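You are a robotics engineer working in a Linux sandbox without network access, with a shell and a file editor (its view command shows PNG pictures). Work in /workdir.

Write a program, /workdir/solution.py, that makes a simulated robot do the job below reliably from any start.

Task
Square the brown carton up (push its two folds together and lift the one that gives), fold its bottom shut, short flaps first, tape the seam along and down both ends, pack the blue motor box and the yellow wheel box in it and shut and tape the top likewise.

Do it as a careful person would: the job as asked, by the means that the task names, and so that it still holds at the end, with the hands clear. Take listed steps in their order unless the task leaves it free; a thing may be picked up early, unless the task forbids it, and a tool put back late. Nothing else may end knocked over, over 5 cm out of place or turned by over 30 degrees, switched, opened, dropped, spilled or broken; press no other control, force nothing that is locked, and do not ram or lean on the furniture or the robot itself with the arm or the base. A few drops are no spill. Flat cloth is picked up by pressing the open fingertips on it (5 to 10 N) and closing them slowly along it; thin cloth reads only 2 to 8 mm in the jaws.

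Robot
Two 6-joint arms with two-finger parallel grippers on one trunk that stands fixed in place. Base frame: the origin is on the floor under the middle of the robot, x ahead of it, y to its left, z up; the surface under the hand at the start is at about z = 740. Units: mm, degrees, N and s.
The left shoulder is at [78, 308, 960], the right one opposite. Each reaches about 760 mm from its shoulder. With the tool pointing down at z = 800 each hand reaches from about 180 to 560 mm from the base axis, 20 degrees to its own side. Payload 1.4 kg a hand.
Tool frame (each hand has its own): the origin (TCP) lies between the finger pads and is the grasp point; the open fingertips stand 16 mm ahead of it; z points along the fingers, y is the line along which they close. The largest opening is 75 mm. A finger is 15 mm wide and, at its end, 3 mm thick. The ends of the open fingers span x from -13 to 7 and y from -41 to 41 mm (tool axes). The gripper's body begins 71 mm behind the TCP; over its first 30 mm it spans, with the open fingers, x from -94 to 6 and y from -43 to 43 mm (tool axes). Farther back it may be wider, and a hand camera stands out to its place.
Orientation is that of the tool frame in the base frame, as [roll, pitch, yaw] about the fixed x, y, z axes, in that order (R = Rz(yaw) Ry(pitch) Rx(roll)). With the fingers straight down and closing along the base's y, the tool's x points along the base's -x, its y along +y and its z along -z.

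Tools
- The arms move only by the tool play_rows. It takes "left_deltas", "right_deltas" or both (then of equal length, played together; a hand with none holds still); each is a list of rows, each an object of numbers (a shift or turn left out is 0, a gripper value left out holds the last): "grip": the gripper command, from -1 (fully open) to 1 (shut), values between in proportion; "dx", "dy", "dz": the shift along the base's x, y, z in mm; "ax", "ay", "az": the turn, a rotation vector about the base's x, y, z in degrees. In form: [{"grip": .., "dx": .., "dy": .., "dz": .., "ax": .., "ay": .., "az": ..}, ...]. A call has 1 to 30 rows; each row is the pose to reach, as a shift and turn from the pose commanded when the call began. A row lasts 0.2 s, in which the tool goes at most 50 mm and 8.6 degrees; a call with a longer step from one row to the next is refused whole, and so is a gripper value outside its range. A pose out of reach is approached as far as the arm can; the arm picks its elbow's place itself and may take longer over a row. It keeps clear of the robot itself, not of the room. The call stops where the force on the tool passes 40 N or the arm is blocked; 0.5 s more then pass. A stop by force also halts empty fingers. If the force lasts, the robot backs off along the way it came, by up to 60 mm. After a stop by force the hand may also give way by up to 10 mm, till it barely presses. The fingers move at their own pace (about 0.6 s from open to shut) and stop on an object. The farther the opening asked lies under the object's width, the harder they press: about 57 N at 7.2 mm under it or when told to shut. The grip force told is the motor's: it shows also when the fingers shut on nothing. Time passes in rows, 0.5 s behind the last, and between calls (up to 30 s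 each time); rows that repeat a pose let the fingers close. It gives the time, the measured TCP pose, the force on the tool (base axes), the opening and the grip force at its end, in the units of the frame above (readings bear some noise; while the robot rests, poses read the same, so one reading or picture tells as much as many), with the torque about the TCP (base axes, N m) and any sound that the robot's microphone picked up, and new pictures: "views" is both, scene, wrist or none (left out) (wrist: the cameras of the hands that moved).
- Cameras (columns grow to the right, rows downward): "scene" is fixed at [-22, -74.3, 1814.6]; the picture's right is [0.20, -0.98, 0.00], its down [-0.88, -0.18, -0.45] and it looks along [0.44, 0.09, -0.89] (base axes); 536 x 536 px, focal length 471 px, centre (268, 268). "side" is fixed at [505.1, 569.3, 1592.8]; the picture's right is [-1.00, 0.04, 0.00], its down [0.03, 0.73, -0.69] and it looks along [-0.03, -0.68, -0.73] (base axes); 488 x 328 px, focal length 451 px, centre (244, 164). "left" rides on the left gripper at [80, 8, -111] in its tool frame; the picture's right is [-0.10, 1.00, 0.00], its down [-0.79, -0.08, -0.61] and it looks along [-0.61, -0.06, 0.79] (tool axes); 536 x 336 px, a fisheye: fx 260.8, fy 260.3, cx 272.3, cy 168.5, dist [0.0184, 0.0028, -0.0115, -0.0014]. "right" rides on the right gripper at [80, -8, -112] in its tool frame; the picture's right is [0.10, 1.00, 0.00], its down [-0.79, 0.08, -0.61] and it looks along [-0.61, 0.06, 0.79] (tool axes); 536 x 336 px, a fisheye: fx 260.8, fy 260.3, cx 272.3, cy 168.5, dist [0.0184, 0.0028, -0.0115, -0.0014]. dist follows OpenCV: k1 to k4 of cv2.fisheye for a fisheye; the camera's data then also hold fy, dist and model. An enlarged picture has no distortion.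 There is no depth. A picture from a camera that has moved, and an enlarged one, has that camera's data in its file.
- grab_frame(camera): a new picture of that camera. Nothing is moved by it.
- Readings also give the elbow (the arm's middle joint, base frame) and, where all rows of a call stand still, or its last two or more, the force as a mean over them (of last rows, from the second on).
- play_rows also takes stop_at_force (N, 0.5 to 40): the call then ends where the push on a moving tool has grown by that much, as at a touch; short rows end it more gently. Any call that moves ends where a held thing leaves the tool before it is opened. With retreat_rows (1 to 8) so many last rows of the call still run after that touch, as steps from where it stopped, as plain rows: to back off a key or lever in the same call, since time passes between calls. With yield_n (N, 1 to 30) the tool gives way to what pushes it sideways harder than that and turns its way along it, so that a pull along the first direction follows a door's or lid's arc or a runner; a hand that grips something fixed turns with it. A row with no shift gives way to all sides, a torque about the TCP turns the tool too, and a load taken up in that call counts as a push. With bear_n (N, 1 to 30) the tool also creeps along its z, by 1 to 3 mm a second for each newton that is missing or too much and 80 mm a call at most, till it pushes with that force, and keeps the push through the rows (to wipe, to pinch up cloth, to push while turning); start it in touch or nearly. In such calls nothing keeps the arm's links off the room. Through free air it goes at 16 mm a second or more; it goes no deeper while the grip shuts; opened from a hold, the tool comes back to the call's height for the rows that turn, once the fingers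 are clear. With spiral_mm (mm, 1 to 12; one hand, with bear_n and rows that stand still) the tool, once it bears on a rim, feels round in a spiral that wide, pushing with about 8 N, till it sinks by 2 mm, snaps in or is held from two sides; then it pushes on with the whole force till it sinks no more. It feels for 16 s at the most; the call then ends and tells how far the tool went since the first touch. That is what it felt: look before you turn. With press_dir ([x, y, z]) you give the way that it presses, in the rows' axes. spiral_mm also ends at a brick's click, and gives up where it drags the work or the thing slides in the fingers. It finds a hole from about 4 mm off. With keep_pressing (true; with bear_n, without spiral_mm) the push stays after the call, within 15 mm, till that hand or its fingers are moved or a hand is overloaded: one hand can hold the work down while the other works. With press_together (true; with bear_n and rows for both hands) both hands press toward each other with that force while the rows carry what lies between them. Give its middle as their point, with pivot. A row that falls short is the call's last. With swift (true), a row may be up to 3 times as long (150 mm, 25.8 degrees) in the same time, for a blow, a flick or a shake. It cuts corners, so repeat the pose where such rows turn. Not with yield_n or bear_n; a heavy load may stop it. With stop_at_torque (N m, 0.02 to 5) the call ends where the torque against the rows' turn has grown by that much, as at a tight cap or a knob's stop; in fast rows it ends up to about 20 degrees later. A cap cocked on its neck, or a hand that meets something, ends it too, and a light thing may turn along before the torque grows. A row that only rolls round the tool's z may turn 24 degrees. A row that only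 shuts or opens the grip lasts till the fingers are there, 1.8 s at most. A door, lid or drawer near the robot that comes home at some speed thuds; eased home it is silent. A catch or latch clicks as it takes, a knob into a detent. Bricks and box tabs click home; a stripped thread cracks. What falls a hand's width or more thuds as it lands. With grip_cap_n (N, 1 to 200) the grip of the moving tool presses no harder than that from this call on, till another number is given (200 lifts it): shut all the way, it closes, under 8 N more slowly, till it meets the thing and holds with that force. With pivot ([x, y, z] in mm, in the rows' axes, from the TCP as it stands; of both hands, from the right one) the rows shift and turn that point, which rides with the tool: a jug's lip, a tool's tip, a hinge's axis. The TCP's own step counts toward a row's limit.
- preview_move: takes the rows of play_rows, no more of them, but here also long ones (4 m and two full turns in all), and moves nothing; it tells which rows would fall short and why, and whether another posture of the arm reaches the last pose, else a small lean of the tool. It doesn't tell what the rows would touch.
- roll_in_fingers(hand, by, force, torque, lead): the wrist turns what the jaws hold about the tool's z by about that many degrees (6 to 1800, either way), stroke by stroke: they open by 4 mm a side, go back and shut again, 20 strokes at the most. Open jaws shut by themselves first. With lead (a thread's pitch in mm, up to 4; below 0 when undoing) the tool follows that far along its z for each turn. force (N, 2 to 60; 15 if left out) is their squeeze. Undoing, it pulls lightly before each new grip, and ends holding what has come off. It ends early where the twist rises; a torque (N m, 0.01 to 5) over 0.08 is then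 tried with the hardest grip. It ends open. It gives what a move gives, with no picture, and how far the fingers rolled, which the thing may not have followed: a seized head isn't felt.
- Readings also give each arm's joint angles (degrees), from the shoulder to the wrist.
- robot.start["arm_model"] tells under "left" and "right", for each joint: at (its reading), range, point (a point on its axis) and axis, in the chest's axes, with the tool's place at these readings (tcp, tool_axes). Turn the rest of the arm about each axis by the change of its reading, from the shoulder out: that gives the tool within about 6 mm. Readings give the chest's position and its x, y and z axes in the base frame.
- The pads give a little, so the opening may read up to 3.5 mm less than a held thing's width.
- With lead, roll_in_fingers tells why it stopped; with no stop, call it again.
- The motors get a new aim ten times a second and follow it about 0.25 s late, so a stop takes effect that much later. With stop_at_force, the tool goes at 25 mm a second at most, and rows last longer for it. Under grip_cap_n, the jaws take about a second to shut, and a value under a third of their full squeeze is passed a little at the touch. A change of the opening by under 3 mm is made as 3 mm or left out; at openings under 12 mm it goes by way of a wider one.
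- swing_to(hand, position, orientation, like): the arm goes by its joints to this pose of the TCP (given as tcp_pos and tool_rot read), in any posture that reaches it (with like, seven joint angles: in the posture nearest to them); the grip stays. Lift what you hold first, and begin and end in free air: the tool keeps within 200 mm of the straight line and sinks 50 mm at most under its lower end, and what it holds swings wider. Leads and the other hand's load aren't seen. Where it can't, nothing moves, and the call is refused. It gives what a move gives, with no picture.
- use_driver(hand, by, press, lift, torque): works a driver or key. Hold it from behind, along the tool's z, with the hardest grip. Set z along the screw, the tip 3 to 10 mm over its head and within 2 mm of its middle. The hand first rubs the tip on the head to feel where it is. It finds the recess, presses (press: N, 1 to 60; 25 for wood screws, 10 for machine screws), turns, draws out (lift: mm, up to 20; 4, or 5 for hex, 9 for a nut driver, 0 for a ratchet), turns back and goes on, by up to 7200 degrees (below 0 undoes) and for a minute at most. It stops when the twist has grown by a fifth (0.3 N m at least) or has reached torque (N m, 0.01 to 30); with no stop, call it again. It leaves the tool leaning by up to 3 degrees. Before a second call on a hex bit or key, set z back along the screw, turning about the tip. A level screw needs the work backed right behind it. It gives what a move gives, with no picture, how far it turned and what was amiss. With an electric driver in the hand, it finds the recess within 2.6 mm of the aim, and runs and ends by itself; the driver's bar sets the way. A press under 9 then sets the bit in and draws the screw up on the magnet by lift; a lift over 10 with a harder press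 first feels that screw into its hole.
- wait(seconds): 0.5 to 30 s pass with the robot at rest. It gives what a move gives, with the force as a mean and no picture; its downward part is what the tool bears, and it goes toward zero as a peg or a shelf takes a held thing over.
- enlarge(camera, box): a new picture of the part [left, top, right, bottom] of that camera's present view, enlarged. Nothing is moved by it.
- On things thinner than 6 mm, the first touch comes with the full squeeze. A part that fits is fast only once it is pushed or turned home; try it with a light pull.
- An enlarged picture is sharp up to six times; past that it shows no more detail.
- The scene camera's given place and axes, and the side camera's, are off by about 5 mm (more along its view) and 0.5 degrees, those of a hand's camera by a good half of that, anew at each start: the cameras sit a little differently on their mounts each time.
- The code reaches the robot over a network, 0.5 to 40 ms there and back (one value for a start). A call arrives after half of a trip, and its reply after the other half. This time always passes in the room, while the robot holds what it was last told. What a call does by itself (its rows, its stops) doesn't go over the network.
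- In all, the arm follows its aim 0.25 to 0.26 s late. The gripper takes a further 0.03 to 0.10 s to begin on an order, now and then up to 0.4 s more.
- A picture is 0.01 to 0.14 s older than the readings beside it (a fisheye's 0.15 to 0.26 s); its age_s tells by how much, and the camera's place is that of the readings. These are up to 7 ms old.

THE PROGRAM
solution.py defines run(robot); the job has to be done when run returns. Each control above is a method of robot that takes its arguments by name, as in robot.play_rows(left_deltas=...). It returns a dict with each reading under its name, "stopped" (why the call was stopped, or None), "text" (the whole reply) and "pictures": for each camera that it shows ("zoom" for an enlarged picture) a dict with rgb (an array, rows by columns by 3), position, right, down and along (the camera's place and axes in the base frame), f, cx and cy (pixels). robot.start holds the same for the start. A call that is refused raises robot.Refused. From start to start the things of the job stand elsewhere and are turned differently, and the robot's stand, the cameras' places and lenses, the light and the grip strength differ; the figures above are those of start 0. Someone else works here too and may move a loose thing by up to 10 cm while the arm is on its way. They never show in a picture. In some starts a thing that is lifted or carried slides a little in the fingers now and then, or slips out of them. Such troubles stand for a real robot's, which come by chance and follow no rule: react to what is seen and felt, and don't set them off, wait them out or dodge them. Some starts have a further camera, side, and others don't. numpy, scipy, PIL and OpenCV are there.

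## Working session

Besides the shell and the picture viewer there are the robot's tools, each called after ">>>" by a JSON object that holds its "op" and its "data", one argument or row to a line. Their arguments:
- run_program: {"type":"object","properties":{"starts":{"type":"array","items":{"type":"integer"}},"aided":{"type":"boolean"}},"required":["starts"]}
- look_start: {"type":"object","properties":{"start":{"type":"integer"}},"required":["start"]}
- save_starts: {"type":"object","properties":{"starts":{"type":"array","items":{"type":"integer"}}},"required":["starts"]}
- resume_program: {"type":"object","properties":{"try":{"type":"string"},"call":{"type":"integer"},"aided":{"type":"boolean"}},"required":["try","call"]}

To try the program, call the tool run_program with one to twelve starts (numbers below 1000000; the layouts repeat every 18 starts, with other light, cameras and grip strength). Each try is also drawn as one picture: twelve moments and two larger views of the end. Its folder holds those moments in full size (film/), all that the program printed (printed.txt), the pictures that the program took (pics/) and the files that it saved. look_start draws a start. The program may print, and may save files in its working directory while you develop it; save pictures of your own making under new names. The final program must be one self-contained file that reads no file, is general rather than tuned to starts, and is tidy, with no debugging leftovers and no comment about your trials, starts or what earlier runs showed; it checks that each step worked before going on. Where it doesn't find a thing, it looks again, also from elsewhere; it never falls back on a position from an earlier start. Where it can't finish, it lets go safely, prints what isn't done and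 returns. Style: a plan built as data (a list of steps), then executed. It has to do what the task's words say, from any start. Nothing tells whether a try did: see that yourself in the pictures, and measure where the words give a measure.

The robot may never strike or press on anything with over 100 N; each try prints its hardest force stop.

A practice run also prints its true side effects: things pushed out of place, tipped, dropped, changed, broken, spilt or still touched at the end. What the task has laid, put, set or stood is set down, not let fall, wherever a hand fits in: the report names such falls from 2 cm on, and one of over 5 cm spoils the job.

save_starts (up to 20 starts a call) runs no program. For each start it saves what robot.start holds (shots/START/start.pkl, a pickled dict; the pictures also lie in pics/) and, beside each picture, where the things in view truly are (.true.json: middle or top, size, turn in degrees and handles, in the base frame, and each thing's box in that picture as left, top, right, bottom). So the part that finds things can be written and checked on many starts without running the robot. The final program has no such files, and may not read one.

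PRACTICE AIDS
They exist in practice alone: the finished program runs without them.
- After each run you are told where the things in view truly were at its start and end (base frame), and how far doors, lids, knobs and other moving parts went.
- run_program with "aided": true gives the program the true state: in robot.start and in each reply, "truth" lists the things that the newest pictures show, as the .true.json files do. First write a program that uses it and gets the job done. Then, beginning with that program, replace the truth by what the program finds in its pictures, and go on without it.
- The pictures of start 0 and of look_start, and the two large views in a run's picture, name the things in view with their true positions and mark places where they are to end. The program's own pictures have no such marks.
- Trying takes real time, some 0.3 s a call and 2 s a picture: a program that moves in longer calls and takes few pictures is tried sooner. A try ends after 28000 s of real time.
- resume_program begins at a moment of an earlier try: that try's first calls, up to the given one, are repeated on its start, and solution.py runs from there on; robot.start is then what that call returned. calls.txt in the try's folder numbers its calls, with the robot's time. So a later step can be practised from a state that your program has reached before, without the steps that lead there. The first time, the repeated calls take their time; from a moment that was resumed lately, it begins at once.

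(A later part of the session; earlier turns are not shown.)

```bash
cd /workdir && cat src/55_sight* src/56_cal* src/58_eyes*
```

```text
# -------------------------------------------------------------------------------------------- sight

# Range of hues, and the strength of colour at which a paint begins.
PAINTS = {'card': (-72, -38, 0.2), 'print': (-72, -38, 0.13), 'red': (-28, 20, 0.45),
          'yellow': (-105, -70, 0.3), 'blue': (100, 160, 0.28)}


def project(camera, points):
    """Pixels of points in a camera's picture."""
    x, y, z = (dot(points - camera['position'], np.asarray(camera[axis])) for axis in ('right', 'down', 'along'))
    scale = 1 / np.maximum(z, 1e-3)
    if camera.get('model') == 'fisheye':
        off = np.hypot(x, y) + 1e-9
        angle = np.minimum(np.arctan2(off, z), 1.45)
        scale = angle * np.polyval([*camera['dist'][::-1], 1], angle ** 2) / off
    return np.stack([camera['cx'] + camera['f'] * x * scale,
                     camera['cy'] + camera.get('fy', camera['f']) * y * scale], -1) - 0.5


def draw(canvas, pixels, value=1):
    """Fills the convex outline of some pixels."""
    cv2.fillConvexPoly(canvas, cv2.convexHull((np.clip(pixels, -5000, 5000) * 16).astype(np.int32)), value, shift=4)


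class Picture:
    """A camera's picture as hue and strength of colour, with the convex parts that hide some of it."""

    def __init__(self, camera, screens):
        self.camera, self.screens = camera, screens
        rgb = cv2.GaussianBlur(camera['rgb'].astype(np.float32), (0, 0), 0.6)
        light = np.log(rgb + 2)
        tint = light[..., [0, 2]] - light[..., 1:2]
        grey = (np.abs(tint).max(-1) < 0.16) & (rgb[..., 1] > 50) & (rgb.max(-1) < 250)
        if grey.any():
            tint -= np.median(tint[grey], 0)
        hidden = np.zeros(rgb.shape[:2], np.uint8)
        for part in screens:
            if dot(part - camera['position'], camera['along']).min() > 5:
                draw(hidden, project(camera, part))
        self.layers = np.dstack([tint, rgb.max(-1), (1 - hidden) * (rgb.max(-1) > 14)]).astype(np.float32)

    def sample(self, points):
        """Two tints, brightness, and whether the sight is free, for rows of points."""
        pixels = project(self.camera, points).astype(np.float32)
        return cv2.remap(self.layers, pixels[..., 0], pixels[..., 1], cv2.INTER_LINEAR)


def evidence(layers, paint):
    """1 where a paint is, -1 where it is not, and 0 where that cannot be seen."""
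    low, high, least = PAINTS[paint]
    hue, bright = atan2(layers[..., 1], layers[..., 0]), layers[..., 2]
    found = np.clip((size(layers[..., :2]) / least - 0.6) / 0.8, 0, 1) * (hue > low) * (hue < high) * (bright > 22)
    return (found - (1 - found) * layers[..., 3] * (bright > 45)).astype(np.float32)


def shifted(points, pivot, moves):
    """Points after each of some moves, which are a shift along x and y and a turn about a pivot."""
    return (points - pivot) @ turn(-moves[:, 2:] * UP) + pivot + (moves * FLAT)[:, None]


def after(thing, move):
    return thing._replace(centre=thing.centre + move * FLAT, yaw=thing.yaw + move[2])


def same_place(a, b, shift=8, angle=3):
    return size(a.centre - b.centre) < shift and abs(a.yaw - b.yaw) < angle


def extent(thing):
    """The middle of a thing's shape, and how far the shape reaches from there."""
    points = np.vstack(thing.parts())
    middle = (points.min(0) + points.max(0)) / 2
    return middle, size(points - middle).max()


class View:
    """The part of a picture around a point, as evidence for a paint. What speaks against the paint counts
    less far from it, where something unknown may be in the way."""
    PIXELS = 220

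    def __init__(self, picture, centre, span, paint):
        eye, n = picture.camera['position'], self.PIXELS
        R = axes(centre - eye, picture.camera['right'])
        self.camera = dict(position=eye, right=R[:, 0], down=R[:, 1], along=R[:, 2], cx=n / 2, cy=n / 2,
                           f=n * max(size(centre - eye) / span, 0.4))
        steps = (np.arange(n) + 0.5 - n / 2) / self.camera['f']
        layers = picture.sample(eye + R[:, 2] + steps[None, :, None] * R[:, 0] + steps[:, None, None] * R[:, 1])
        found = evidence(layers, paint)
        away = cv2.distanceTransform((found < 0.5).astype(np.uint8), cv2.DIST_L2, 3)
        self.evidence = np.where(found < 0, found * (0.35 + 0.65 * np.exp(-away / 12)), found)
        self.known = np.abs(found)

    def cover(self, outlines):
        canvas = np.zeros((self.PIXELS, self.PIXELS), np.uint8)
        for pixels in outlines:
            draw(canvas, pixels)
        return canvas

    def under(self, parts):
        """The evidence under a shape, its amount whether for or against, and the share of the shape that is seen."""
        cover = self.cover(project(self.camera, part) for part in parts) > 0
        return vec(self.evidence[cover].sum(), np.abs(self.evidence[cover]).sum(), self.known[cover].sum() / (cover.sum() + 1))

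    def scores(self, parts, pivot, moves):
        """The evidence under a shape for each of some shifts and turns of it."""
        cuts = np.cumsum([len(part) for part in parts])[:-1]
        covers = (self.cover(np.split(pixels, cuts)) for pixels in project(self.camera, shifted(np.vstack(parts), pivot, moves)))
        return np.array([cv2.mean(self.evidence, cover)[0] * cv2.countNonZero(cover) for cover in covers])


def views_of(pictures, thing, margin=20, most=3):
    """The views that show the most of a thing's place, and of a margin round it."""
    middle, reach = extent(thing)
    views = [View(picture, middle, 2.1 * reach + 2 * margin, thing.paint) for picture in pictures
             if size(middle - picture.camera['position']) > reach + 20]
    return sorted(views, key=lambda view: -view.known.mean() * (0.5 - view.camera['along'][2]))[:most]


class Match(namedtuple('Match', 'thing score seen share')):
    """How well a thing fits: the share of it that the best view shows, and the share of that with its paint."""

    @property
    def good(self):
        return self.seen > 0.4 and self.share > 0.85


def fit(views, thing, spread=(8, 8, 3), starts=((0, 0, 0),), rounds=10):
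    """Shifts and turns a thing till its shape covers the most of its paint."""
    if not views:
        return Match(thing, 0, 0, 0)
    parts = thing.parts()
    thing = after(thing, search(lambda moves: -sum(view.scores(parts, thing.centre, moves) for view in views),
                                starts, vec(*spread), rounds, crowd=40))
    score, amount, seen = np.array([view.under(thing.parts()) for view in views]).T
    return Match(thing, score.sum(), seen.max(), (1 + score.sum() / (amount.sum() + 1)) / 2)


def locate(pictures, thing, stray=110, turns=(-24, -12, 0, 12, 24)):
    """A thing that should be near the place where it was last known."""
    match = fit(views_of(pictures, thing), thing)
    if not (match.good and match.share > 0.95 and size(match.thing.centre - thing.centre) < 12):
        middle, reach = extent(thing)
        lever, step = (thing.centre - middle) * FLAT, min(0.5 * reach, 44)
        starts = [shift + turn(UP * yaw) @ lever - lever + yaw * UP for yaw in turns
                  for shift in lattice(0 * UP, step * round(stray / step), step)]
        thing = fit(views_of(pictures, thing, stray), thing, (step / 2, step / 2, 8), starts).thing
        match = fit(views_of(pictures, thing), thing)
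    return match


def choose(pictures, things):
    """That one of some things which the pictures show near its place."""
    best = things[0]
    if len(things) > 1:
        views = views_of(pictures, best, 110)
        best = max((fit(views, thing, (20, 20, 8), lattice(0 * UP, 80, 40), rounds=8) for thing in things),
                   key=lambda match: match.score).thing
    return locate(pictures, best)


def seek(pictures, bench, thing, turns):
    """The best match for a thing anywhere on the table."""
    middle, reach = extent(thing)
    s, t = np.meshgrid(np.arange(-576, 577, 6.0), np.arange(-276, 277, 6.0))
    table = bench.at(s[..., None], t[..., None], middle[2] - TABLE)
    found = np.array([evidence(picture.sample(table), thing.paint) for picture in pictures])
    found = np.where(found < 0, 0.2 * found, found).sum(0) / (np.abs(found).sum(0) + 0.5)
    blobs = cv2.GaussianBlur(found, (0, 0), min(reach / 3, 60) / 6)
    matches = []
    while len(matches) < 3 and blobs.max() > 0.05 and not any(match.good for match in matches):
        spot = table.reshape(-1, 3)[blobs.argmax()]
        blobs[size(table - spot) < reach] = -1
        matches.append(locate(pictures, after(thing, (spot - middle) * FLAT), 0.45 * reach, turns))
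    return max(matches, key=lambda match: (match.good, match.share), default=Match(thing, 0, 0, 0))


def flap_angles(views, carton, kind):
    """For each of two flaps, the angles at which it fits the carton's outline about as well as at the best one."""
    angles, ranges = np.arange(0, 96, 5), []
    for side in (1, -1):
        others = [corners(solid) for key, solid in carton.flaps().items() if key != (kind, side)] + [corners(carton.body())]
        scores = np.array([sum(view.under(others + [corners(carton.flap(kind, side, angle))])[0] for view in views)
                           for angle in angles])
        ranges.append(angles[scores > scores.max() - 40][[0, -1]])
    return np.array(ranges)


# The leaflet's eight drawings: from the middle of its foot to the right and up, half width, half height.
DRAWINGS = vec((-148, 200, 41, 36), (-50, 210, 44, 48), (49, 217, 40, 42), (150, 215, 46, 38),
               (-150, 73, 44, 38), (-51, 74, 45, 28), (50, 74, 45, 28), (150, 66, 45, 33))


def find_board(picture):
    """The leaflet, by the pattern of its drawings, and how well that matches."""
    board = Board(0 * UP, 90)

    def pattern(step):
        spots = np.array([(x, y) for x in np.arange(-205, 206, step) for y in np.arange(5, 300, step)])
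        drawn = (np.abs(spots[:, None] - DRAWINGS[:, :2]) < DRAWINGS[:, 2:]).all(-1).any(-1)
        points, weights = board.spot(*spots.T), (drawn - drawn.mean()) / len(spots)

        def cost(moves):
            return -evidence(picture.sample(shifted(points, board.centre, moves)), 'print') @ weights
        return cost

    coarse, fine = pattern(20.5), pattern(8.2)
    grid = np.array([[(x, y, yaw) for x in range(200, 900, 25) for y in range(-650, 651, 25)] for yaw in range(-75, 76, 7)])
    costs = np.concatenate([coarse(moves) for moves in grid])
    move = search(fine, grid.reshape(-1, 3)[np.argsort(costs)[:40]], vec(12, 12, 3), crowd=50)
    return after(board, move), -fine(move[None])[0]


def find_bench(pictures, board):
    """The table on which the leaflet stands, by the step in brightness at its front edge and its ends."""
    usual = Bench(board.at(0, -85) * FLAT, board.yaw, board)
    front, side = np.linspace(-560, 560, 57), np.linspace(-270, 230, 26)
    inner, outer = ([usual.at(s, -Bench.DEPTH / 2 - out) for s in front]
                    + [usual.at(end * (Bench.LENGTH / 2 + out), s) for end in (1, -1) for s in side] for out in (-9, 9))

    def cost(moves):
        steps = 0
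        for picture, weight in pictures:
            a, b = (picture.sample(shifted(np.array(points), usual.centre, moves)) for points in (inner, outer))
            step = np.log((a[..., 2] + 5) / (b[..., 2] + 5)) + size(b[..., :2]) - size(a[..., :2])
            steps = steps + weight * (np.clip(step, -0.1, 0.4) * np.minimum(a[..., 3], b[..., 3])).sum(-1)
        return (dot(moves * FLAT, usual.along) / 100) ** 2 + (dot(moves * FLAT, usual.across) / 50) ** 2 \
            + (moves[:, 2] / 4) ** 2 - steps

    grid = np.array([s * usual.along + t * usual.across + yaw * UP for s in range(-120, 121, 15)
                     for t in range(-75, 76, 15) for yaw in (-4, -2, 0, 2, 4)])
    return after(usual, search(cost, grid, vec(6, 6, 0.7), rounds=6, crowd=40))


# -------------------------------------------------------------------------------------- calibration
# The joints read some degrees off, and the cameras sit a little askew. Both errors are measured by
# following the leaflet's print from the scene camera's picture into pictures of the hands' cameras.

class Print:
    """A picture straightened onto the leaflet's plane, at one pixel a millimetre, as fine relief."""
    RIGHT, HEIGHT = np.meshgrid(np.arange(-270.0, 270), np.arange(350.0, -50, -1))
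    PATCH, PLAY = 13, 6

    def __init__(self, picture, board, within=True):
        self.camera, self.board = picture.camera, board
        layers = picture.sample(board.spot(self.RIGHT, self.HEIGHT))
        self.free = ((layers[..., 3] > 0.99) & within).astype(np.uint8)
        light = np.log(layers[..., 2] + 8) - np.abs(layers[..., 1])
        fine, coarse = (cv2.GaussianBlur(light * self.free, (0, 0), blur)
                        / (cv2.GaussianBlur(np.float32(self.free), (0, 0), blur) + 1e-6) for blur in (1.2, 10))
        self.relief = np.clip(128 + 200 * (fine - coarse) * self.free, 0, 255).astype(np.uint8)
        marks, self.looks = cv2.SIFT_create(contrastThreshold=0.03).detectAndCompute(self.relief, self.free)
        self.marks = np.float32([mark.pt for mark in marks])

    def inner(self, free):
        return cv2.erode(free, np.ones((2 * self.PATCH + 7,) * 2, np.uint8), borderValue=0)

    def pixels(self, spots):
        return project(self.camera, self.board.spot(self.RIGHT[0, 0] + spots[:, 0], self.HEIGHT[0, 0] - spots[:, 1]))

    def patches(self, other, warp):
        """Corners of this print, and where their patches lie in another one that a warp roughly fits to it."""
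        relief, free = (cv2.warpPerspective(layer, warp, layer.shape[::-1], flags=cv2.WARP_INVERSE_MAP | cv2.INTER_LINEAR)
                        for layer in (other.relief, other.free))
        spots = cv2.goodFeaturesToTrack(self.relief, 120, 0.02, 18, mask=self.inner(free & self.free), blockSize=15)
        pairs = []
        for x, y in () if spots is None else spots[:, 0].astype(int):
            patch, area = (image[y - r:y + r + 1, x - r:x + r + 1] for image, r in (
                (self.relief, self.PATCH), (relief, self.PATCH + self.PLAY)))
            likeness = cv2.matchTemplate(area, patch, cv2.TM_CCOEFF_NORMED)
            _, best, _, peak = cv2.minMaxLoc(cv2.resize(likeness, None, fx=8, fy=8, interpolation=cv2.INTER_CUBIC))
            shift = (vec(*peak) + 0.5) / 8 - 0.5 - self.PLAY
            if best > 0.7 and np.abs(shift).max() < self.PLAY - 1:
                pairs.append([(x, y), (x, y) + shift])
        if len(pairs) < 15:
            return None
        here, there = np.moveaxis(np.array(pairs), 1, 0)
        return here, cv2.perspectiveTransform(there[None], warp)[0]

    def follow(self, other):
        """Pixels of the same spots in this print's picture and in the other one's, if enough are found."""
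        if min(len(self.marks), len(other.marks)) < 12:
            return None
        near = (size(self.marks[:, None] - other.marks) < 120).astype(np.uint8)
        alike = [pair[0] for pair in cv2.BFMatcher().knnMatch(self.looks, other.looks, 2, near)
                 if len(pair) == 2 and pair[0].distance < 0.8 * pair[1].distance]
        pairs = self.marks[[m.queryIdx for m in alike]], other.marks[[m.trainIdx for m in alike]]
        for _ in range(2):
            warp = cv2.findHomography(*pairs, cv2.RANSAC, 3)[0] if len(pairs[0]) > 11 else None
            pairs = None if warp is None else self.patches(other, warp)
            if pairs is None:
                return None
        return self.pixels(pairs[0]), other.pixels(pairs[1])


POSE = ('position', 'right', 'down', 'along')


def carried(camera, shift, R, pivot):
    """A camera after a turn about a pivot and a shift."""
    return dict(camera, position=pivot + shift + (R @ (camera['position'] - pivot)[..., None])[..., 0],
                **{axis: (R @ np.asarray(camera[axis])[..., None])[..., 0] for axis in POSE[1:]})


def true_view(camera, read, true, seat):
    """A hand's camera as it truly looks, from the arm as read, the arm as it is and the error of the seat."""
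    R = true.R @ turn(seat[3:]) @ np.swapaxes(read.R, -1, -2)
    shift = true.tcp - read.tcp + true.R @ seat[:3]
    return carried(camera, shift, R, read.tcp)


def rays(camera, pixels):
    x, y = ((pixels + 0.5 - (camera['cx'], camera['cy'])) / camera['f']).T
    return camera['along'] + x[:, None] * camera['right'] + y[:, None] * camera['down']


Sighting = namedtuple('Sighting', 'hand q camera there here')
Calibration = namedtuple('Calibration', 'scene offsets seats miss')


def adjust(board, scene, sightings):
    """The errors of the joints and of the cameras' seats that best explain the sightings of the print."""
    groups = {hand: [s for s in sightings if s.hand == hand] for hand in SIDE}
    spreads = [vec(30, 30, 3), vec(5, 5, 8, 0.5, 0.5, 0.5)]
    for hand, group in groups.items():
        spreads += [vec(1, 1.5, 1.5, 2.5, 2.5, 3), vec(2.7, 2.7, 2.7, 0.3, 0.3, 0.3),
                    np.tile(vec(0.15, 0.12, 0.12, 0.25, 0.25, 0.25), len(group))]
        owner = np.concatenate([[k] * len(s.here) for k, s in enumerate(group)])
        groups[hand] = (owner, np.array([s.q for s in group]), np.vstack([s.there for s in group]),
                        np.vstack([s.here for s in group]),
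                        dict(group[0].camera, **{key: np.array([s.camera[key] for s in group]) for key in POSE}))
    cuts, spreads = np.cumsum([len(part) for part in spreads])[:-1], np.concatenate(spreads)

    def misses(guess):
        move, askew, *arms = np.split(guess * spreads, cuts)
        sheet, eye = after(board, move), carried(scene, askew[:3], turn(askew[3:]), scene['position'])
        foot, normal = sheet.spot(*np.zeros(2)), sheet.normal
        found = []
        for (hand, (owner, q, there, here, cameras)), offsets, seat, play in zip(groups.items(), *(arms[k::3] for k in range(3))):
            sights = rays(eye, there)
            points = eye['position'] + sights * (dot(foot - eye['position'], normal) / dot(sights, normal))[:, None]
            views = true_view(cameras, chain(hand, q), chain(hand, q + offsets + play.reshape(-1, 6)), seat)
            found.append(project(dict(views, **{key: views[key][owner] for key in POSE}), points) - here)
        return np.vstack(found)

    def residuals(guess, lenient):
        miss = misses(guess)
        return np.append(miss / (0.4 * (1 + (size(miss)[:, None] / lenient) ** 2) ** 0.25), guess)

    guess = np.zeros(len(spreads))
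    for lenient in (30, 0.6):
        guess = least_squares(residuals, guess, args=(lenient,), max_nfev=6).x
    _, askew, *arms = np.split(guess * spreads, cuts)
    return Calibration(askew, dict(zip(SIDE, arms[0::3])), dict(zip(SIDE, arms[1::3])),
                       np.percentile(size(misses(guess)), 80))


class Eyes:
    """Takes pictures, and puts their cameras where they truly are."""

    def __init__(self, hands):
        self.hands = hands
        self.askew = np.zeros(6)
        self.seats = {hand: np.zeros(6) for hand in SIDE}

    def shoot(self, name):
        """A picture as it comes, with the readings that go with it."""
        hands = self.hands
        return (name, hands.robot.grab_frame(camera=name)['pictures'][name],
                {hand: (hands.angles(hand) - OFFSETS[hand], hands.width(hand)) for hand in SIDE})

    def develop(self, name, camera, arms):
        if name in SIDE:
            q = arms[name][0]
            camera = true_view(camera, chain(name, q), chain(name, q + OFFSETS[name]), self.seats[name])
        else:
            camera = carried(camera, self.askew[:3], turn(self.askew[3:]), camera['position'])
        screens = [corners(solid._replace(half=solid.half + 10)) for solid in TRUNK[:1] + TRUNK[2:]]
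        return Picture(camera, screens + [part for hand, (q, width) in arms.items()
                                          for part in arm_parts(hand, q + OFFSETS[hand], width)])

    def look(self, *names):
        return [self.develop(*self.shoot(name)) for name in names]

    def zoom(self, scene, points):
        """The part of the scene camera's picture that holds some points, enlarged."""
        pixels = np.clip(project(scene.camera, points), 0, scene.layers.shape[1::-1])
        box = [int(edge) for edge in (*pixels.min(0), *pixels.max(0))]
        camera = self.hands.robot.enlarge(camera='scene', box=box)['pictures']['zoom']
        return Picture(dict(camera, **{key: scene.camera[key] for key in POSE}), scene.screens)
```

```bash
cd /workdir && cat src/60_strokes* src/65_places*
```

```text
# ------------------------------------------------------------------------------------------ strokes
# Each function plans one manipulation for the things as they stand, and moves nothing.

def leaning(hand, at, z):
    """A tool orientation with the camera turned towards the arm's mount, or down."""
    return axes(z, unit((MOUNT[hand] - at) * FLAT) - 0.8 * UP)


def outward(hand, at):
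    return unit((at - MOUNT[hand]) * FLAT)


def total(strokes):
    return sum(stroke.cost for stroke in strokes.values())


def between(start, goal):
    """The poses of a thing on its way over the table."""
    count = 2 + int(max(abs(goal.yaw - start.yaw) / 15, size(goal.centre - start.centre) / 60))
    return [start._replace(centre=start.centre * (1 - u) + goal.centre * u, yaw=start.yaw * (1 - u) + goal.yaw * u)
            for u in np.linspace(0, 1, count)]


def grasp_stroke(room, box, grip):
    """The open jaws come down over a box, and rise with it. Played backwards it sets the box down."""
    tcp, R = grip.pose(box)
    return aim(grip.hand, [Station(tcp - R[:, 2] * back + UP * rise, R, width=WIDEST, solids=box.bulk())
                           for back, rise in ((45, 40), (30, 8), (0, 0), (0, 15), (0, 75))], room, 0 * UP)


def pack_stroke(room, carton, box, grip, first):
    """Sets a box down beside the carton's middle line; the first one is then pushed to the wall."""
    opening = box.lengths[1] + 10
    moves = [(12 if first else -14, rise, opening) for rise in (205, 150, 100, 50, 10, -2)]
    if first:
        moves += [(12, 36, opening), (-26, 36, 0), (-26, 10, 0), (28, 10, 0), (15, 40, 0)]
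    moves += [(0 if first else -14, rise, moves[-1][2]) for rise in (100, 185)]
    strokes = []
    for flip in (0, 180):
        tcp, R = grip.pose(box._replace(centre=carton.centre + 14 * carton.along, yaw=carton.yaw + flip))
        strokes.append(aim(grip.hand, [
            Station(tcp + carton.across * side + UP * (2 * CARD + rise), R, width=width, solids=carton.shaft(),
                    loose=np.interp(rise, (50, 205), (0, 1))) for side, rise, width in moves],
            room, 0 * UP, lean=(28, 28, 0), drift=0, rounds=4))
    return min(strokes, key=lambda stroke: stroke.cost)


def press_stroke(room, hand, poses, spot, rounds):
    """Shut finger tips press on a spot of the flat carton and take it along through its poses."""
    points = [pose.at(*spot, np.interp(spot[0], (-50, 120), (14, 8))) for pose in poses]
    moves = [(points[0] + 50 * UP, 0 * UP), (points[0] + 12 * UP, 0 * UP), (points[0], -6 * UP)] \
        + [(point, 3 * unit(point - last) - 6 * UP) for last, point in zip(points, points[1:])] \
        + [(points[-1] + 50 * UP, 0 * UP)]
    return aim(hand, [Station(at, leaning(hand, at, -UP), push) for at, push in moves], room, vec(2, 0, 16),
               lean=(14, 14, 110), rounds=rounds)


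def slide_strokes(room, flat, goal):
    """Two hands, well apart, shift and turn the flat carton; where only one reaches it, that one shifts it."""
    spots = [(along, across) for along in (-115, -50, 20, 85) for across in (-100, -35, 35, 100)]

    def options(poses):
        return {hand: [(press_stroke(room, hand, poses, spot, 3), vec(*spot)) for spot in spots
                       if max(radius(hand, pose.at(*spot)) for pose in poses) < 600] for hand in SIDE}

    poses = between(flat, goal)
    found = options(poses)
    pairs = sorted(((left.cost + right.cost + 0.01 * over(220, size(a - b)), k, j)
                    for k, (left, a) in enumerate(found['left']) for j, (right, b) in enumerate(found['right'])
                    if size(a - b) > 140))
    for _, k, j in pairs[:6]:
        strokes = {hand: press_stroke(room, hand, poses, found[hand][i][1], 8) for hand, i in zip(SIDE, (k, j))}
        if min(stroke.margin for stroke in strokes.values()) > 2 and apart(strokes) > 15:
            return strokes
    poses = between(flat, flat._replace(centre=goal.centre))
    singles = [(stroke.cost + 0.002 * dot(spot, spot), hand, spot) for hand, found in options(poses).items()
               for stroke, spot in found]
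    if not singles:
        raise Trouble('the flat carton is out of reach')
    _, hand, spot = min(singles, key=lambda single: single[0])
    return {hand: press_stroke(room, hand, poses, spot, 8)}


def anvil_stroke(room, flat, force=22):
    """The shut left fingers stand on the table and stop the left fold."""
    R = axes(mix(-UP, -flat.along, 35), -flat.across)
    moves = [(25, 60, 0, 0), (16, 22, 0, 0), (14, 3, 0, 10), (14, 3, 0.4 * force, 12), (14, 3, 0.75 * force, 14),
             (14, 3, 0.75 * force, 14), (14, 3, 0.75 * force, 14), (14, 3, 2, 8), (35, 12, 0, 0), (100, 70, 0, 0)]
    return aim('left', [Station(flat.at(HALF_LONG + gap, 0, rise), R, -push * flat.along - down * UP)
                        for gap, rise, push, down in moves], room, vec(2, 0, 14), lean=(0, 45, 20), drift=0, rounds=6)


PAD_EDGE = vec(2, -WIDEST / 2, 16)
# Angle of the short walls, how far the finger is inside the arc of the fold, force along the arc.
RAISING = [(32, 0, 4), (48, 0, 3), (64, 3, 2.5), (78, 8, 2), (90, 15, 2), (102, 22, 2), (113, 28, 1.5), (124, 30, 1.5),
           (134, 30, 2)]


def raise_stroke(room, flat, force=22):
    """The edge of the right hand's outer pad pushes the right fold, lifts it and carries it over."""
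    R = axes(mix(-UP, flat.along, 22), -flat.across)
    fold = flat.corner(-1, 1) * FLAT + TABLE * UP
    stations = [Station(fold - gap * flat.along + rise * UP, R, push * flat.along - down * UP, WIDEST)
                for gap, rise, push, down in ((25, 60, 0, 0), (14, 20, 0, 0), (14, 0, 0, 5), (14, 11, 0, 0),
                                              (0, 16, force / 2, 0), (0, 23, force, 0), (-1, 42, force, force / 14),
                                              (-8, 76, force, force / 6))]
    for angle, inside, push in RAISING:
        at = flat._replace(angle=angle).corner(-1, 1) - inside * UP
        stations.append(Station(at, R, push * flat.along, WIDEST))
    stations += [Station(flat._replace(angle=angle).corner(-1, 1) + rise * UP - gap * flat.along, R, width=WIDEST)
                 for angle, gap, rise in ((110, 5, -20), (92, 15, 0), (90, 30, 40))]
    return aim('right', stations, room, PAD_EDGE, lean=(0, 30, 12), drift=1, rounds=6)


def couple_strokes(room, carton, yaw):
    """Two finger tips push on opposite walls, off their middles, and so turn the carton."""
    way = np.sign(yaw - carton.yaw)
    steps = np.linspace(carton.yaw, yaw, 2 + int(abs(yaw - carton.yaw) / 12))

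    def station(hand, long_wall, angle, gap=0, rise=0):
        now, side = carton._replace(yaw=angle), SIDE[hand]
        if long_wall:
            inward = -side * way * now.across
            at = side * 92 * now.along - inward * (HALF_WIDE + CARD + 3 + gap)
        else:
            inward = -side * now.along
            at = -side * way * 60 * now.across - inward * (HALF_LONG + CARD + 3 + gap)
        at = carton.centre + at + UP * (carton.rim - 25 + rise)
        return Station(at, leaning(hand, at, inward + 0.7 * outward(hand, at) - UP), 0.5 * inward, 0, now.solids())

    moves = [(steps[0], 45, 30), (steps[0], 20)] + [(angle,) for angle in steps] + [(yaw, 20), (yaw, 45, 30)]
    return min(({hand: aim(hand, [station(hand, long_wall, *move) for move in moves], room, lean=(50, 50, 110))
                 for hand in SIDE} for long_wall in (False, True)), key=total)


def pin_path(pin, yaw, top, goal, goal_yaw, force):
    """Close in on a pin, lift it to the height top, carry it over to the goal and let go."""
    return [(pin + 40 * UP, yaw, 45, 0), (pin, yaw, 18, 0), (pin, yaw, 0, 0), (pin, yaw, 0, force),
            (pin + 40 * UP, yaw, 0, force), (pin * FLAT + top * UP, yaw, 0, force),
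            (goal * FLAT + top * UP, goal_yaw, 0, force), (goal, goal_yaw, 0, force), (goal, goal_yaw, 0, 0),
            (goal, goal_yaw, 20, 0), (goal + 30 * UP, goal_yaw, 50, 0)]


def swing_strokes(room, pins):
    """Two finger tips hold the carton by its end walls like an axle. Pins are (point, yaw, gap, force)."""
    strokes = {}
    for hand, side in SIDE.items():
        stations = []
        for at, yaw, gap, force in pins:
            inward = -side * heading(yaw)
            stations.append(Station(at - inward * (HALF_LONG + CARD + 2 + gap),
                                    axes(inward, -heading(yaw - 90)), force * inward))
        strokes[hand] = aim(hand, stations, room, lean=(14, 14, 120), rounds=14)
    return strokes


# Angle of the flap, distance from the hinge, gap, force, tilt of the tool.
SHORT_FOLD = [(0, 125, 25, 0, 25), (0, 68, 14, 0, 25), (0, 68, 0, 0, 25), (15, 68, 0, 2.5, 25), (30, 68, 0, 2.5, 25),
              (45, 66, 0, 2.5, 25), (60, 62, 0, 2.5, 25), (75, 58, 0, 3, 25), (90, 52, 0, 3, 25),
              (107, 48, 0, 4, 20), (125, 48, 0, 5, 10), (140, 48, 0, 6, 5), (152, 48, 0, 6, 0)]
SHORT_LEAVE = [(107, 48, 0, 0, 20), (70, 55, 0, 0, 25), (25, 115, 0, 0, 25)]


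def short_strokes(room, carton):
    """The edge of one pad folds each short flap in, and on past level so that it stays there.
    At the top the boxes lie under the left one, which therefore stops sooner."""
    strokes = {}
    for hand, side in SIDE.items():
        hinge, inward = carton.hinge('short', side)
        stations = []
        for k, (angle, reach, gap, force, tilt) in enumerate(SHORT_FOLD + SHORT_LEAVE):
            if carton.end == 'top' and hand == 'left' and angle > 115:
                angle, force, tilt = 115, 5, 15
            normal = mix(UP, inward, angle + 90)
            at = hinge + reach * mix(UP, inward, angle) - (CARD + gap) * normal - 18 * carton.across
            pitch = np.interp(at[2] - carton.rim, (0, 70), (0, 15))
            R = axes(mix(mix(-UP, inward, tilt), carton.across, pitch), -carton.across)
            shape = carton._replace(short=angle if k < len(SHORT_FOLD) else max(angle, 85))
            stations.append(Station(at, R, force * normal, 40, shape.solids()))
        strokes[hand] = aim(hand, stations, room, vec(0, 20 * side, 16), lean=(14, 25, 25))
    return strokes


LONG_FOLD = [(0, 70, 55, 0), (0, 64, 20, 0), (0, 64, 0, 0), (8, 65, 0, 4), (20, 67, 0, 4.5), (33, 68, 0, 4.5),
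             (46, 66, 0, 4.5), (60, 63, 0, 4.5), (75, 60, 0, 4.5), (91, 55, 0, 6), (91, 55, 0, 15)]
LONG_LEAVE = [(60, 60, 0, 0), (35, 80, 0, 0), (10, 100, 30, 0)]


def long_stroke(room, carton, hand, shift=0):
    """Shut finger tips fold a long flap in, and keep to their own side of the seam."""
    between = block(carton.centre + UP * (carton.rim + 330), carton.yaw, 500, 10, 500)
    hinge, inward = carton.hinge('long', SIDE[hand])
    stations = []
    for k, (angle, reach, gap, force) in enumerate(LONG_FOLD + LONG_LEAVE):
        normal = mix(UP, inward, angle + 90)
        at = hinge + reach * mix(UP, inward, angle) - (CARD + 3 + gap) * normal + shift * carton.along
        shape = carton._replace(short=90, long=angle if k < len(LONG_FOLD) else max(angle, 53))
        stations.append(Station(at, leaning(hand, at, inward + 0.5 * outward(hand, at) - UP), force * normal, 0,
                                shape.solids() + [between]))
    return aim(hand, stations, room, lean=(35, 35, 110))


def hold_stroke(room, carton):
    """One left finger keeps its short flap down near the hinge, while the other one braces the carton
    against the push of the right hand."""
    hinge, inward = carton.hinge('short', 1)
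    at = hinge + 26 * inward + (HALF_WIDE + CARD) * carton.across + UP * CARD
    moves = [(110, 70, 18, 0, 0), (35, 20, 18, 0, 0), (18, 0, 15, 0, 0), (-2, 0, 15, 8, 0)] \
        + [(-2, 0, min(gap, 15), 8, force * cos(angle)) for angle, _, gap, force in LONG_FOLD[1:]]
    return aim('left', [Station(at + UP * rise - inward * back + carton.across * gap, axes(mix(-UP, inward, 45), -UP),
                                -down * UP - brace * carton.across, 50) for rise, back, gap, down, brace in moves],
               room, vec(7, 25, 16), lean=(0, 15, 0), drift=0, rounds=4)


def steady_strokes(room, carton):
    """The left hand holds the long flaps down for taping: first with a finger on each flap, then,
    once the tape holds the far half, with shut fingers beside the seam."""
    def stations(moves, across, swing, pitch, width):
        R = axes(mix(-UP, -mix(carton.along, carton.across, swing), pitch), -UP)
        return [Station(carton.lid + s * carton.along + across * carton.across + rise * UP, R, -force * UP, width)
                for s, rise, force in moves]

    point = vec(7, 0, 16)
    return (aim('left', stations([(30, 90, 0), (30, 40, 2), (30, 0, 5), (30, 0, 18), (30, 0, 3), (35, 25, 0)],
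                                 0, 0, 55, WIDEST), room, point, lean=(0, 8, 0), drift=0, rounds=4),
            aim('left', stations([(30, 25, 0), (10, 0, 2), (10, 0, 18), (10, 0, 0), (20, 60, 0)],
                                 68, 45, 65, 0), room, point, lean=(12, 12, 15), drift=0, rounds=5))


# The roller's way: place along the seam, height over the lid, direction of the surface (0 far wall,
# 90 lid, 180 near wall), force, attitude of the gun, pull, distance of the roller's axle.
TAPE_FAR = [(-160, -30, 0, 0, 358, 0, 12), (-144, -60, 0, 0, 360, 0, 12), (-124, -60, 0, 0, 360, 0, 12),
            (-124, -60, 0, 4.5, 361, 0, 12), (-124, -8, 0, 4.5, 359, 1, 12)] \
    + [(-116, -8, k, 5 + k / 45, 358 - k / 11, 1, 20) for k in range(15, 91, 15)] \
    + [(-70, 0, 90, 7, 346, 1, 12), (-25, 0, 90, 7, 343, 1, 12)]
TAPE_NEAR = [(40, 0, 90, 7, 328, 1, 12), (105, 0, 90, 7, 312, 1, 12), (116, 0, 90, 4, 309, 1, 12),
             (138, 0, 90, 4, 306, 1, 12), (124, -16, 180, 0, 305, 1, 12), (124, -16, 180, 4.5, 304, 1, 12),
             (124, -62, 180, 4.5, 303, 1, 12)]
TAPE_CUT = [(124, -62, 180, 5, 322, 0, 12), (124, -62, 180, 5, 336, 0, 12), (124, -62, 180, 0, 336, 0, 12),
            (150, -50, 180, 0, 332, 0, 12), (160, 20, 180, 0, 330, 0, 12)]


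def tape_stroke(room, carton):
    """The gun rolls the tape up the far wall, along the seam and down the near wall, and tilts to cut."""
    along, axle = carton.along, -carton.across
    stations = []
    for s, z, surface, force, attitude, pull, radius in TAPE_FAR + TAPE_NEAR + TAPE_CUT:
        normal, head = mix(-along, UP, surface), mix(-UP, along, attitude)
        R = np.column_stack([head, np.cross(axle, head), axle]) @ GUN_TOOL
        stations.append(Station(carton.lid + s * along + z * UP + radius * normal, R,
                                pull * mix(UP, along, surface) - force * normal, GUN_WIDTH))
    return aim('right', stations, room, in_hand(ROLLER), load=GUN_LOAD, weight=(in_hand(GUN_MASS), GUN_WEIGHT))


def gun_stroke(room, gun, held):
    """The right hand comes down on the gun's handle, or rises from it with the gun."""
    R = turn(UP * gun.yaw) @ GUN_TOOL
    return aim('right', [Station(gun.place(GUN_GRIP) + UP * rise, R, width=45) for rise in (70, 12, 0)], room, 0 * UP,
               weight=(in_hand(GUN_MASS), GUN_WEIGHT) if held else None)


def drag_stroke(room, gun, goal):
    """The right hand takes the lying gun by the boss of its roll and drags it to another place."""
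    path = between(gun, goal)
    moves = [(gun, 70, 50), (gun, 18, 50), (gun, -4, 50)] + [(pose, 1, 27) for pose in path] + [(goal, 70, 50)]
    midway = path[len(path) // 2]
    facing = bearing(MOUNT['right'] - midway.place(HUB)) - midway.yaw
    return aim('right', [Station(pose.place(HUB) * FLAT + UP * (BOSS + rise), axes(-UP, heading(facing + pose.yaw)),
                                 width=width) for pose, rise, width in moves],
               room, 0 * UP, lean=(0, 0, 110), drift=0, rounds=6)


# ------------------------------------------------------------------------------------------- places
# Where the work is done, chosen so that both arms reach it and have room.

def radius(hand, at):
    return size((at - MOUNT[hand]) * FLAT)


def outline(solids):
    """Points all over the floor plan of some blocks."""
    spread = np.array([(x, y, 0) for x in np.linspace(-1, 1, 7) for y in np.linspace(-1, 1, 5)])
    return np.vstack([centre + (spread * half) @ R.T for centre, R, half in solids])


def elbow_room(sleeve):
    """The patch of table that squaring the carton up takes."""
    return block(sleeve.at(-HALF_WIDE), sleeve.yaw, 2 * (HALF_LONG + HALF_WIDE + 65), sleeve.BREADTH + 40, 300)


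def in_the_way(thing, solids):
    return distance(outline(thing.bulk()), solids).min() < 0


def square_yaw(at):
    """The yaw at which the two ends of the carton are equally well within reach."""
    return bearing(outward('left', at) + outward('right', at)) + 88


def work_place(room, bench):
    """The centre at which the carton is to stand, and its yaw for taping."""
    spots = lattice(vec(480, -70, 0), 150, 15)
    rough = 0.06 * over(135, bench.inset(spots)) + 0.006 * over(radius('left', spots), 490) \
        + 0.006 * over(radius('right', spots), 480) + 0.05 * over(455, spots[:, 0]) + 0.002 * over(bench.inset(spots), 200)
    options = []
    for k in np.argsort(rough)[:24]:
        for skew in (-18, -10, -3, 4):
            yaw = bearing(MOUNT['left'] - spots[k]) + skew
            strokes = [tape_stroke(room, Carton(spots[k], yaw, end)) for end in RIM]
            options.append((rough[k] + sum(stroke.cost for stroke in strokes) + 0.08 * (skew - 2) ** 2, k, yaw))
    _, k, yaw = min(options)
    return spots[k], yaw


def opening_place(room, bench, work, flat, boxes):
    """Where the flat carton is to lie while it is squared up and lifted."""
    options = []
    for centre in lattice(work + vec(0, 45, 0), 105, 15):
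        for skew in (-8, -4, 0, 4):
            sleeve = flat._replace(centre=centre, yaw=square_yaw(centre) + skew)
            left, right = sleeve.corner(1, 0), sleeve.corner(-1, 1)
            cost = 0.1 * skew ** 2 + 0.0006 * size(centre - work) ** 2 + 0.0002 * size(centre - flat.centre) ** 2 \
                + 0.05 * over(60, bench.inset(left)) + 0.05 * over(105, bench.inset(centre)) \
                + 0.01 * over(radius('left', left), 590) + 0.02 * over(330, radius('right', right)) \
                + 0.02 * over(400, centre[0]) + 0.1 * over(30, distance(outline(sleeve.bulk()), room).min()) \
                + 0.02 * over(110, distance(right + 40 * UP, room)) \
                + 25 * sum(in_the_way(box, [elbow_room(sleeve)]) for box in boxes)
            options.append((cost, len(options), sleeve))
    return min((cost + anvil_stroke(room, sleeve).cost + raise_stroke(room, sleeve).cost, k, sleeve)
               for cost, k, sleeve in sorted(options)[:24:3])[2]


def gun_place(room, bench, work, gun):
    """A place near the gun's own at which it lies so that the right hand can pick it up for taping."""
    options = []
    for hub in lattice(gun.place(HUB), 160, 40):
        for skew in (65, 80, 95, 110):
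            yaw = bearing(hub - MOUNT['right']) + skew
            goal = Gun(hub - turn(UP * yaw) @ HUB, yaw)
            way = outline([solid for pose in between(gun, goal) for solid in pose.bulk()])
            cost = 0.0004 * size(hub - gun.place(HUB) * FLAT) ** 2 + 0.002 * (yaw - gun.yaw) ** 2 \
                + 0.05 * over(90, bench.margin(hub)) + 0.1 * over(25, distance(way, room).min()) \
                + 0.02 * over(240, size((outline(goal.bulk()) - work) * FLAT).min()) \
                + 0.01 * over(290, radius('right', goal.place(GUN_GRIP))) + 0.01 * over(radius('right', hub), 430)
            options.append((cost, len(options), goal))
    options = [(cost + gun_stroke(room, goal, False).cost, k, goal) for cost, k, goal in sorted(options)[:60]]
    return min((cost + drag_stroke(room, gun, goal).cost, k, goal) for cost, k, goal in sorted(options)[:8])[2]


def packing_grips(room, carton, box, first):
    """The holds with which a box can be lowered into the carton, each with its stroke."""
    grips = [Grip(hand, 0, pitch, offset) for hand in SIDE if radius(hand, carton.centre) < 570
             for pitch in (0, -8, 8, 16) for offset in (0, -14, 14)]
    options = [(grip, pack_stroke(room, carton, box, grip, first)) for grip in grips]
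    return [(grip, stroke) for grip, stroke in options if stroke.margin > -3]


def best_packing(room, box, options):
    """The best of these holds for the box as it lies: its cost, the hold, and its two strokes."""
    plans = [(grip, grasp_stroke(room, box, grip), pack) for held, pack in options
             for grip in (held, held._replace(flip=180))]
    return min(((grip.cost + grasp.cost + pack.cost, grip, grasp, pack) for grip, grasp, pack in plans
                if grasp.margin > 4), key=lambda plan: plan[0], default=None)


def best_hop(room, bench, box, needed, packers):
    """The hold and the place for moving a box off the needed patches and within reach of a hand that can
    pack it, or at least nearer to that."""
    spots = lattice(vec(350, -100, 0), 750, 25)
    spots = spots[(bench.margin(spots) > 55) & (size(spots - box.centre) > 50)
                  & (distance(spots + UP * (TABLE + 5), room) > 65)]
    low = spots + UP * (TABLE + 25)
    rough = np.min([0.01 * over(radius(hand, spots), 430) + 0.02 * over(260, radius(hand, spots)) for hand in packers], 0) \
        + 150 * (distance(low, needed) < 55) + 0.02 * over(90, np.maximum(distance(low, needed), 55)) \
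        + 0.02 * over(100, distance(low, room)) + 0.02 * over(170, distance(low, TRUNK)) \
        + 0.02 * over(80, bench.margin(spots)) + 0.01 * size(spots - box.centre)
    plans = []
    for hand in SIDE:
        grips = [Grip(hand, flip, pitch, offset, *skew) for flip in (0, 180) for pitch in range(-63, 64, 9)
                 for offset in ((0,) if abs(pitch) < 50 else (0, -20, 20))
                 for skew in ((0, 0), (14, 0), (-14, 0), (0, 14), (0, -14))]
        grasps = [(grip, grasp_stroke(room, box, grip)) for grip in grips]
        grasps = sorted((pair for pair in grasps if pair[1].margin > 4), key=lambda pair: pair[0].cost + pair[1].cost)
        for grip, grasp in grasps[:3]:
            reach = 450 + 4 * abs(grip.pitch)
            for k in np.argsort(rough + 0.1 * over(radius(hand, spots), reach))[:24:2]:
                for skew in range(0, 360, 30):
                    goal = box._replace(centre=spots[k], yaw=bearing(spots[k] - MOUNT[hand]) + skew)
                    lay = grasp_stroke(room, goal, grip)
                    if lay.margin > 4:
                        awkward = 30 * sin(skew) ** 2
                        plans.append((rough[k] + grip.cost + grasp.cost + lay.cost + awkward, grip, goal))
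    return min(plans, key=lambda plan: plan[0], default=None)
```

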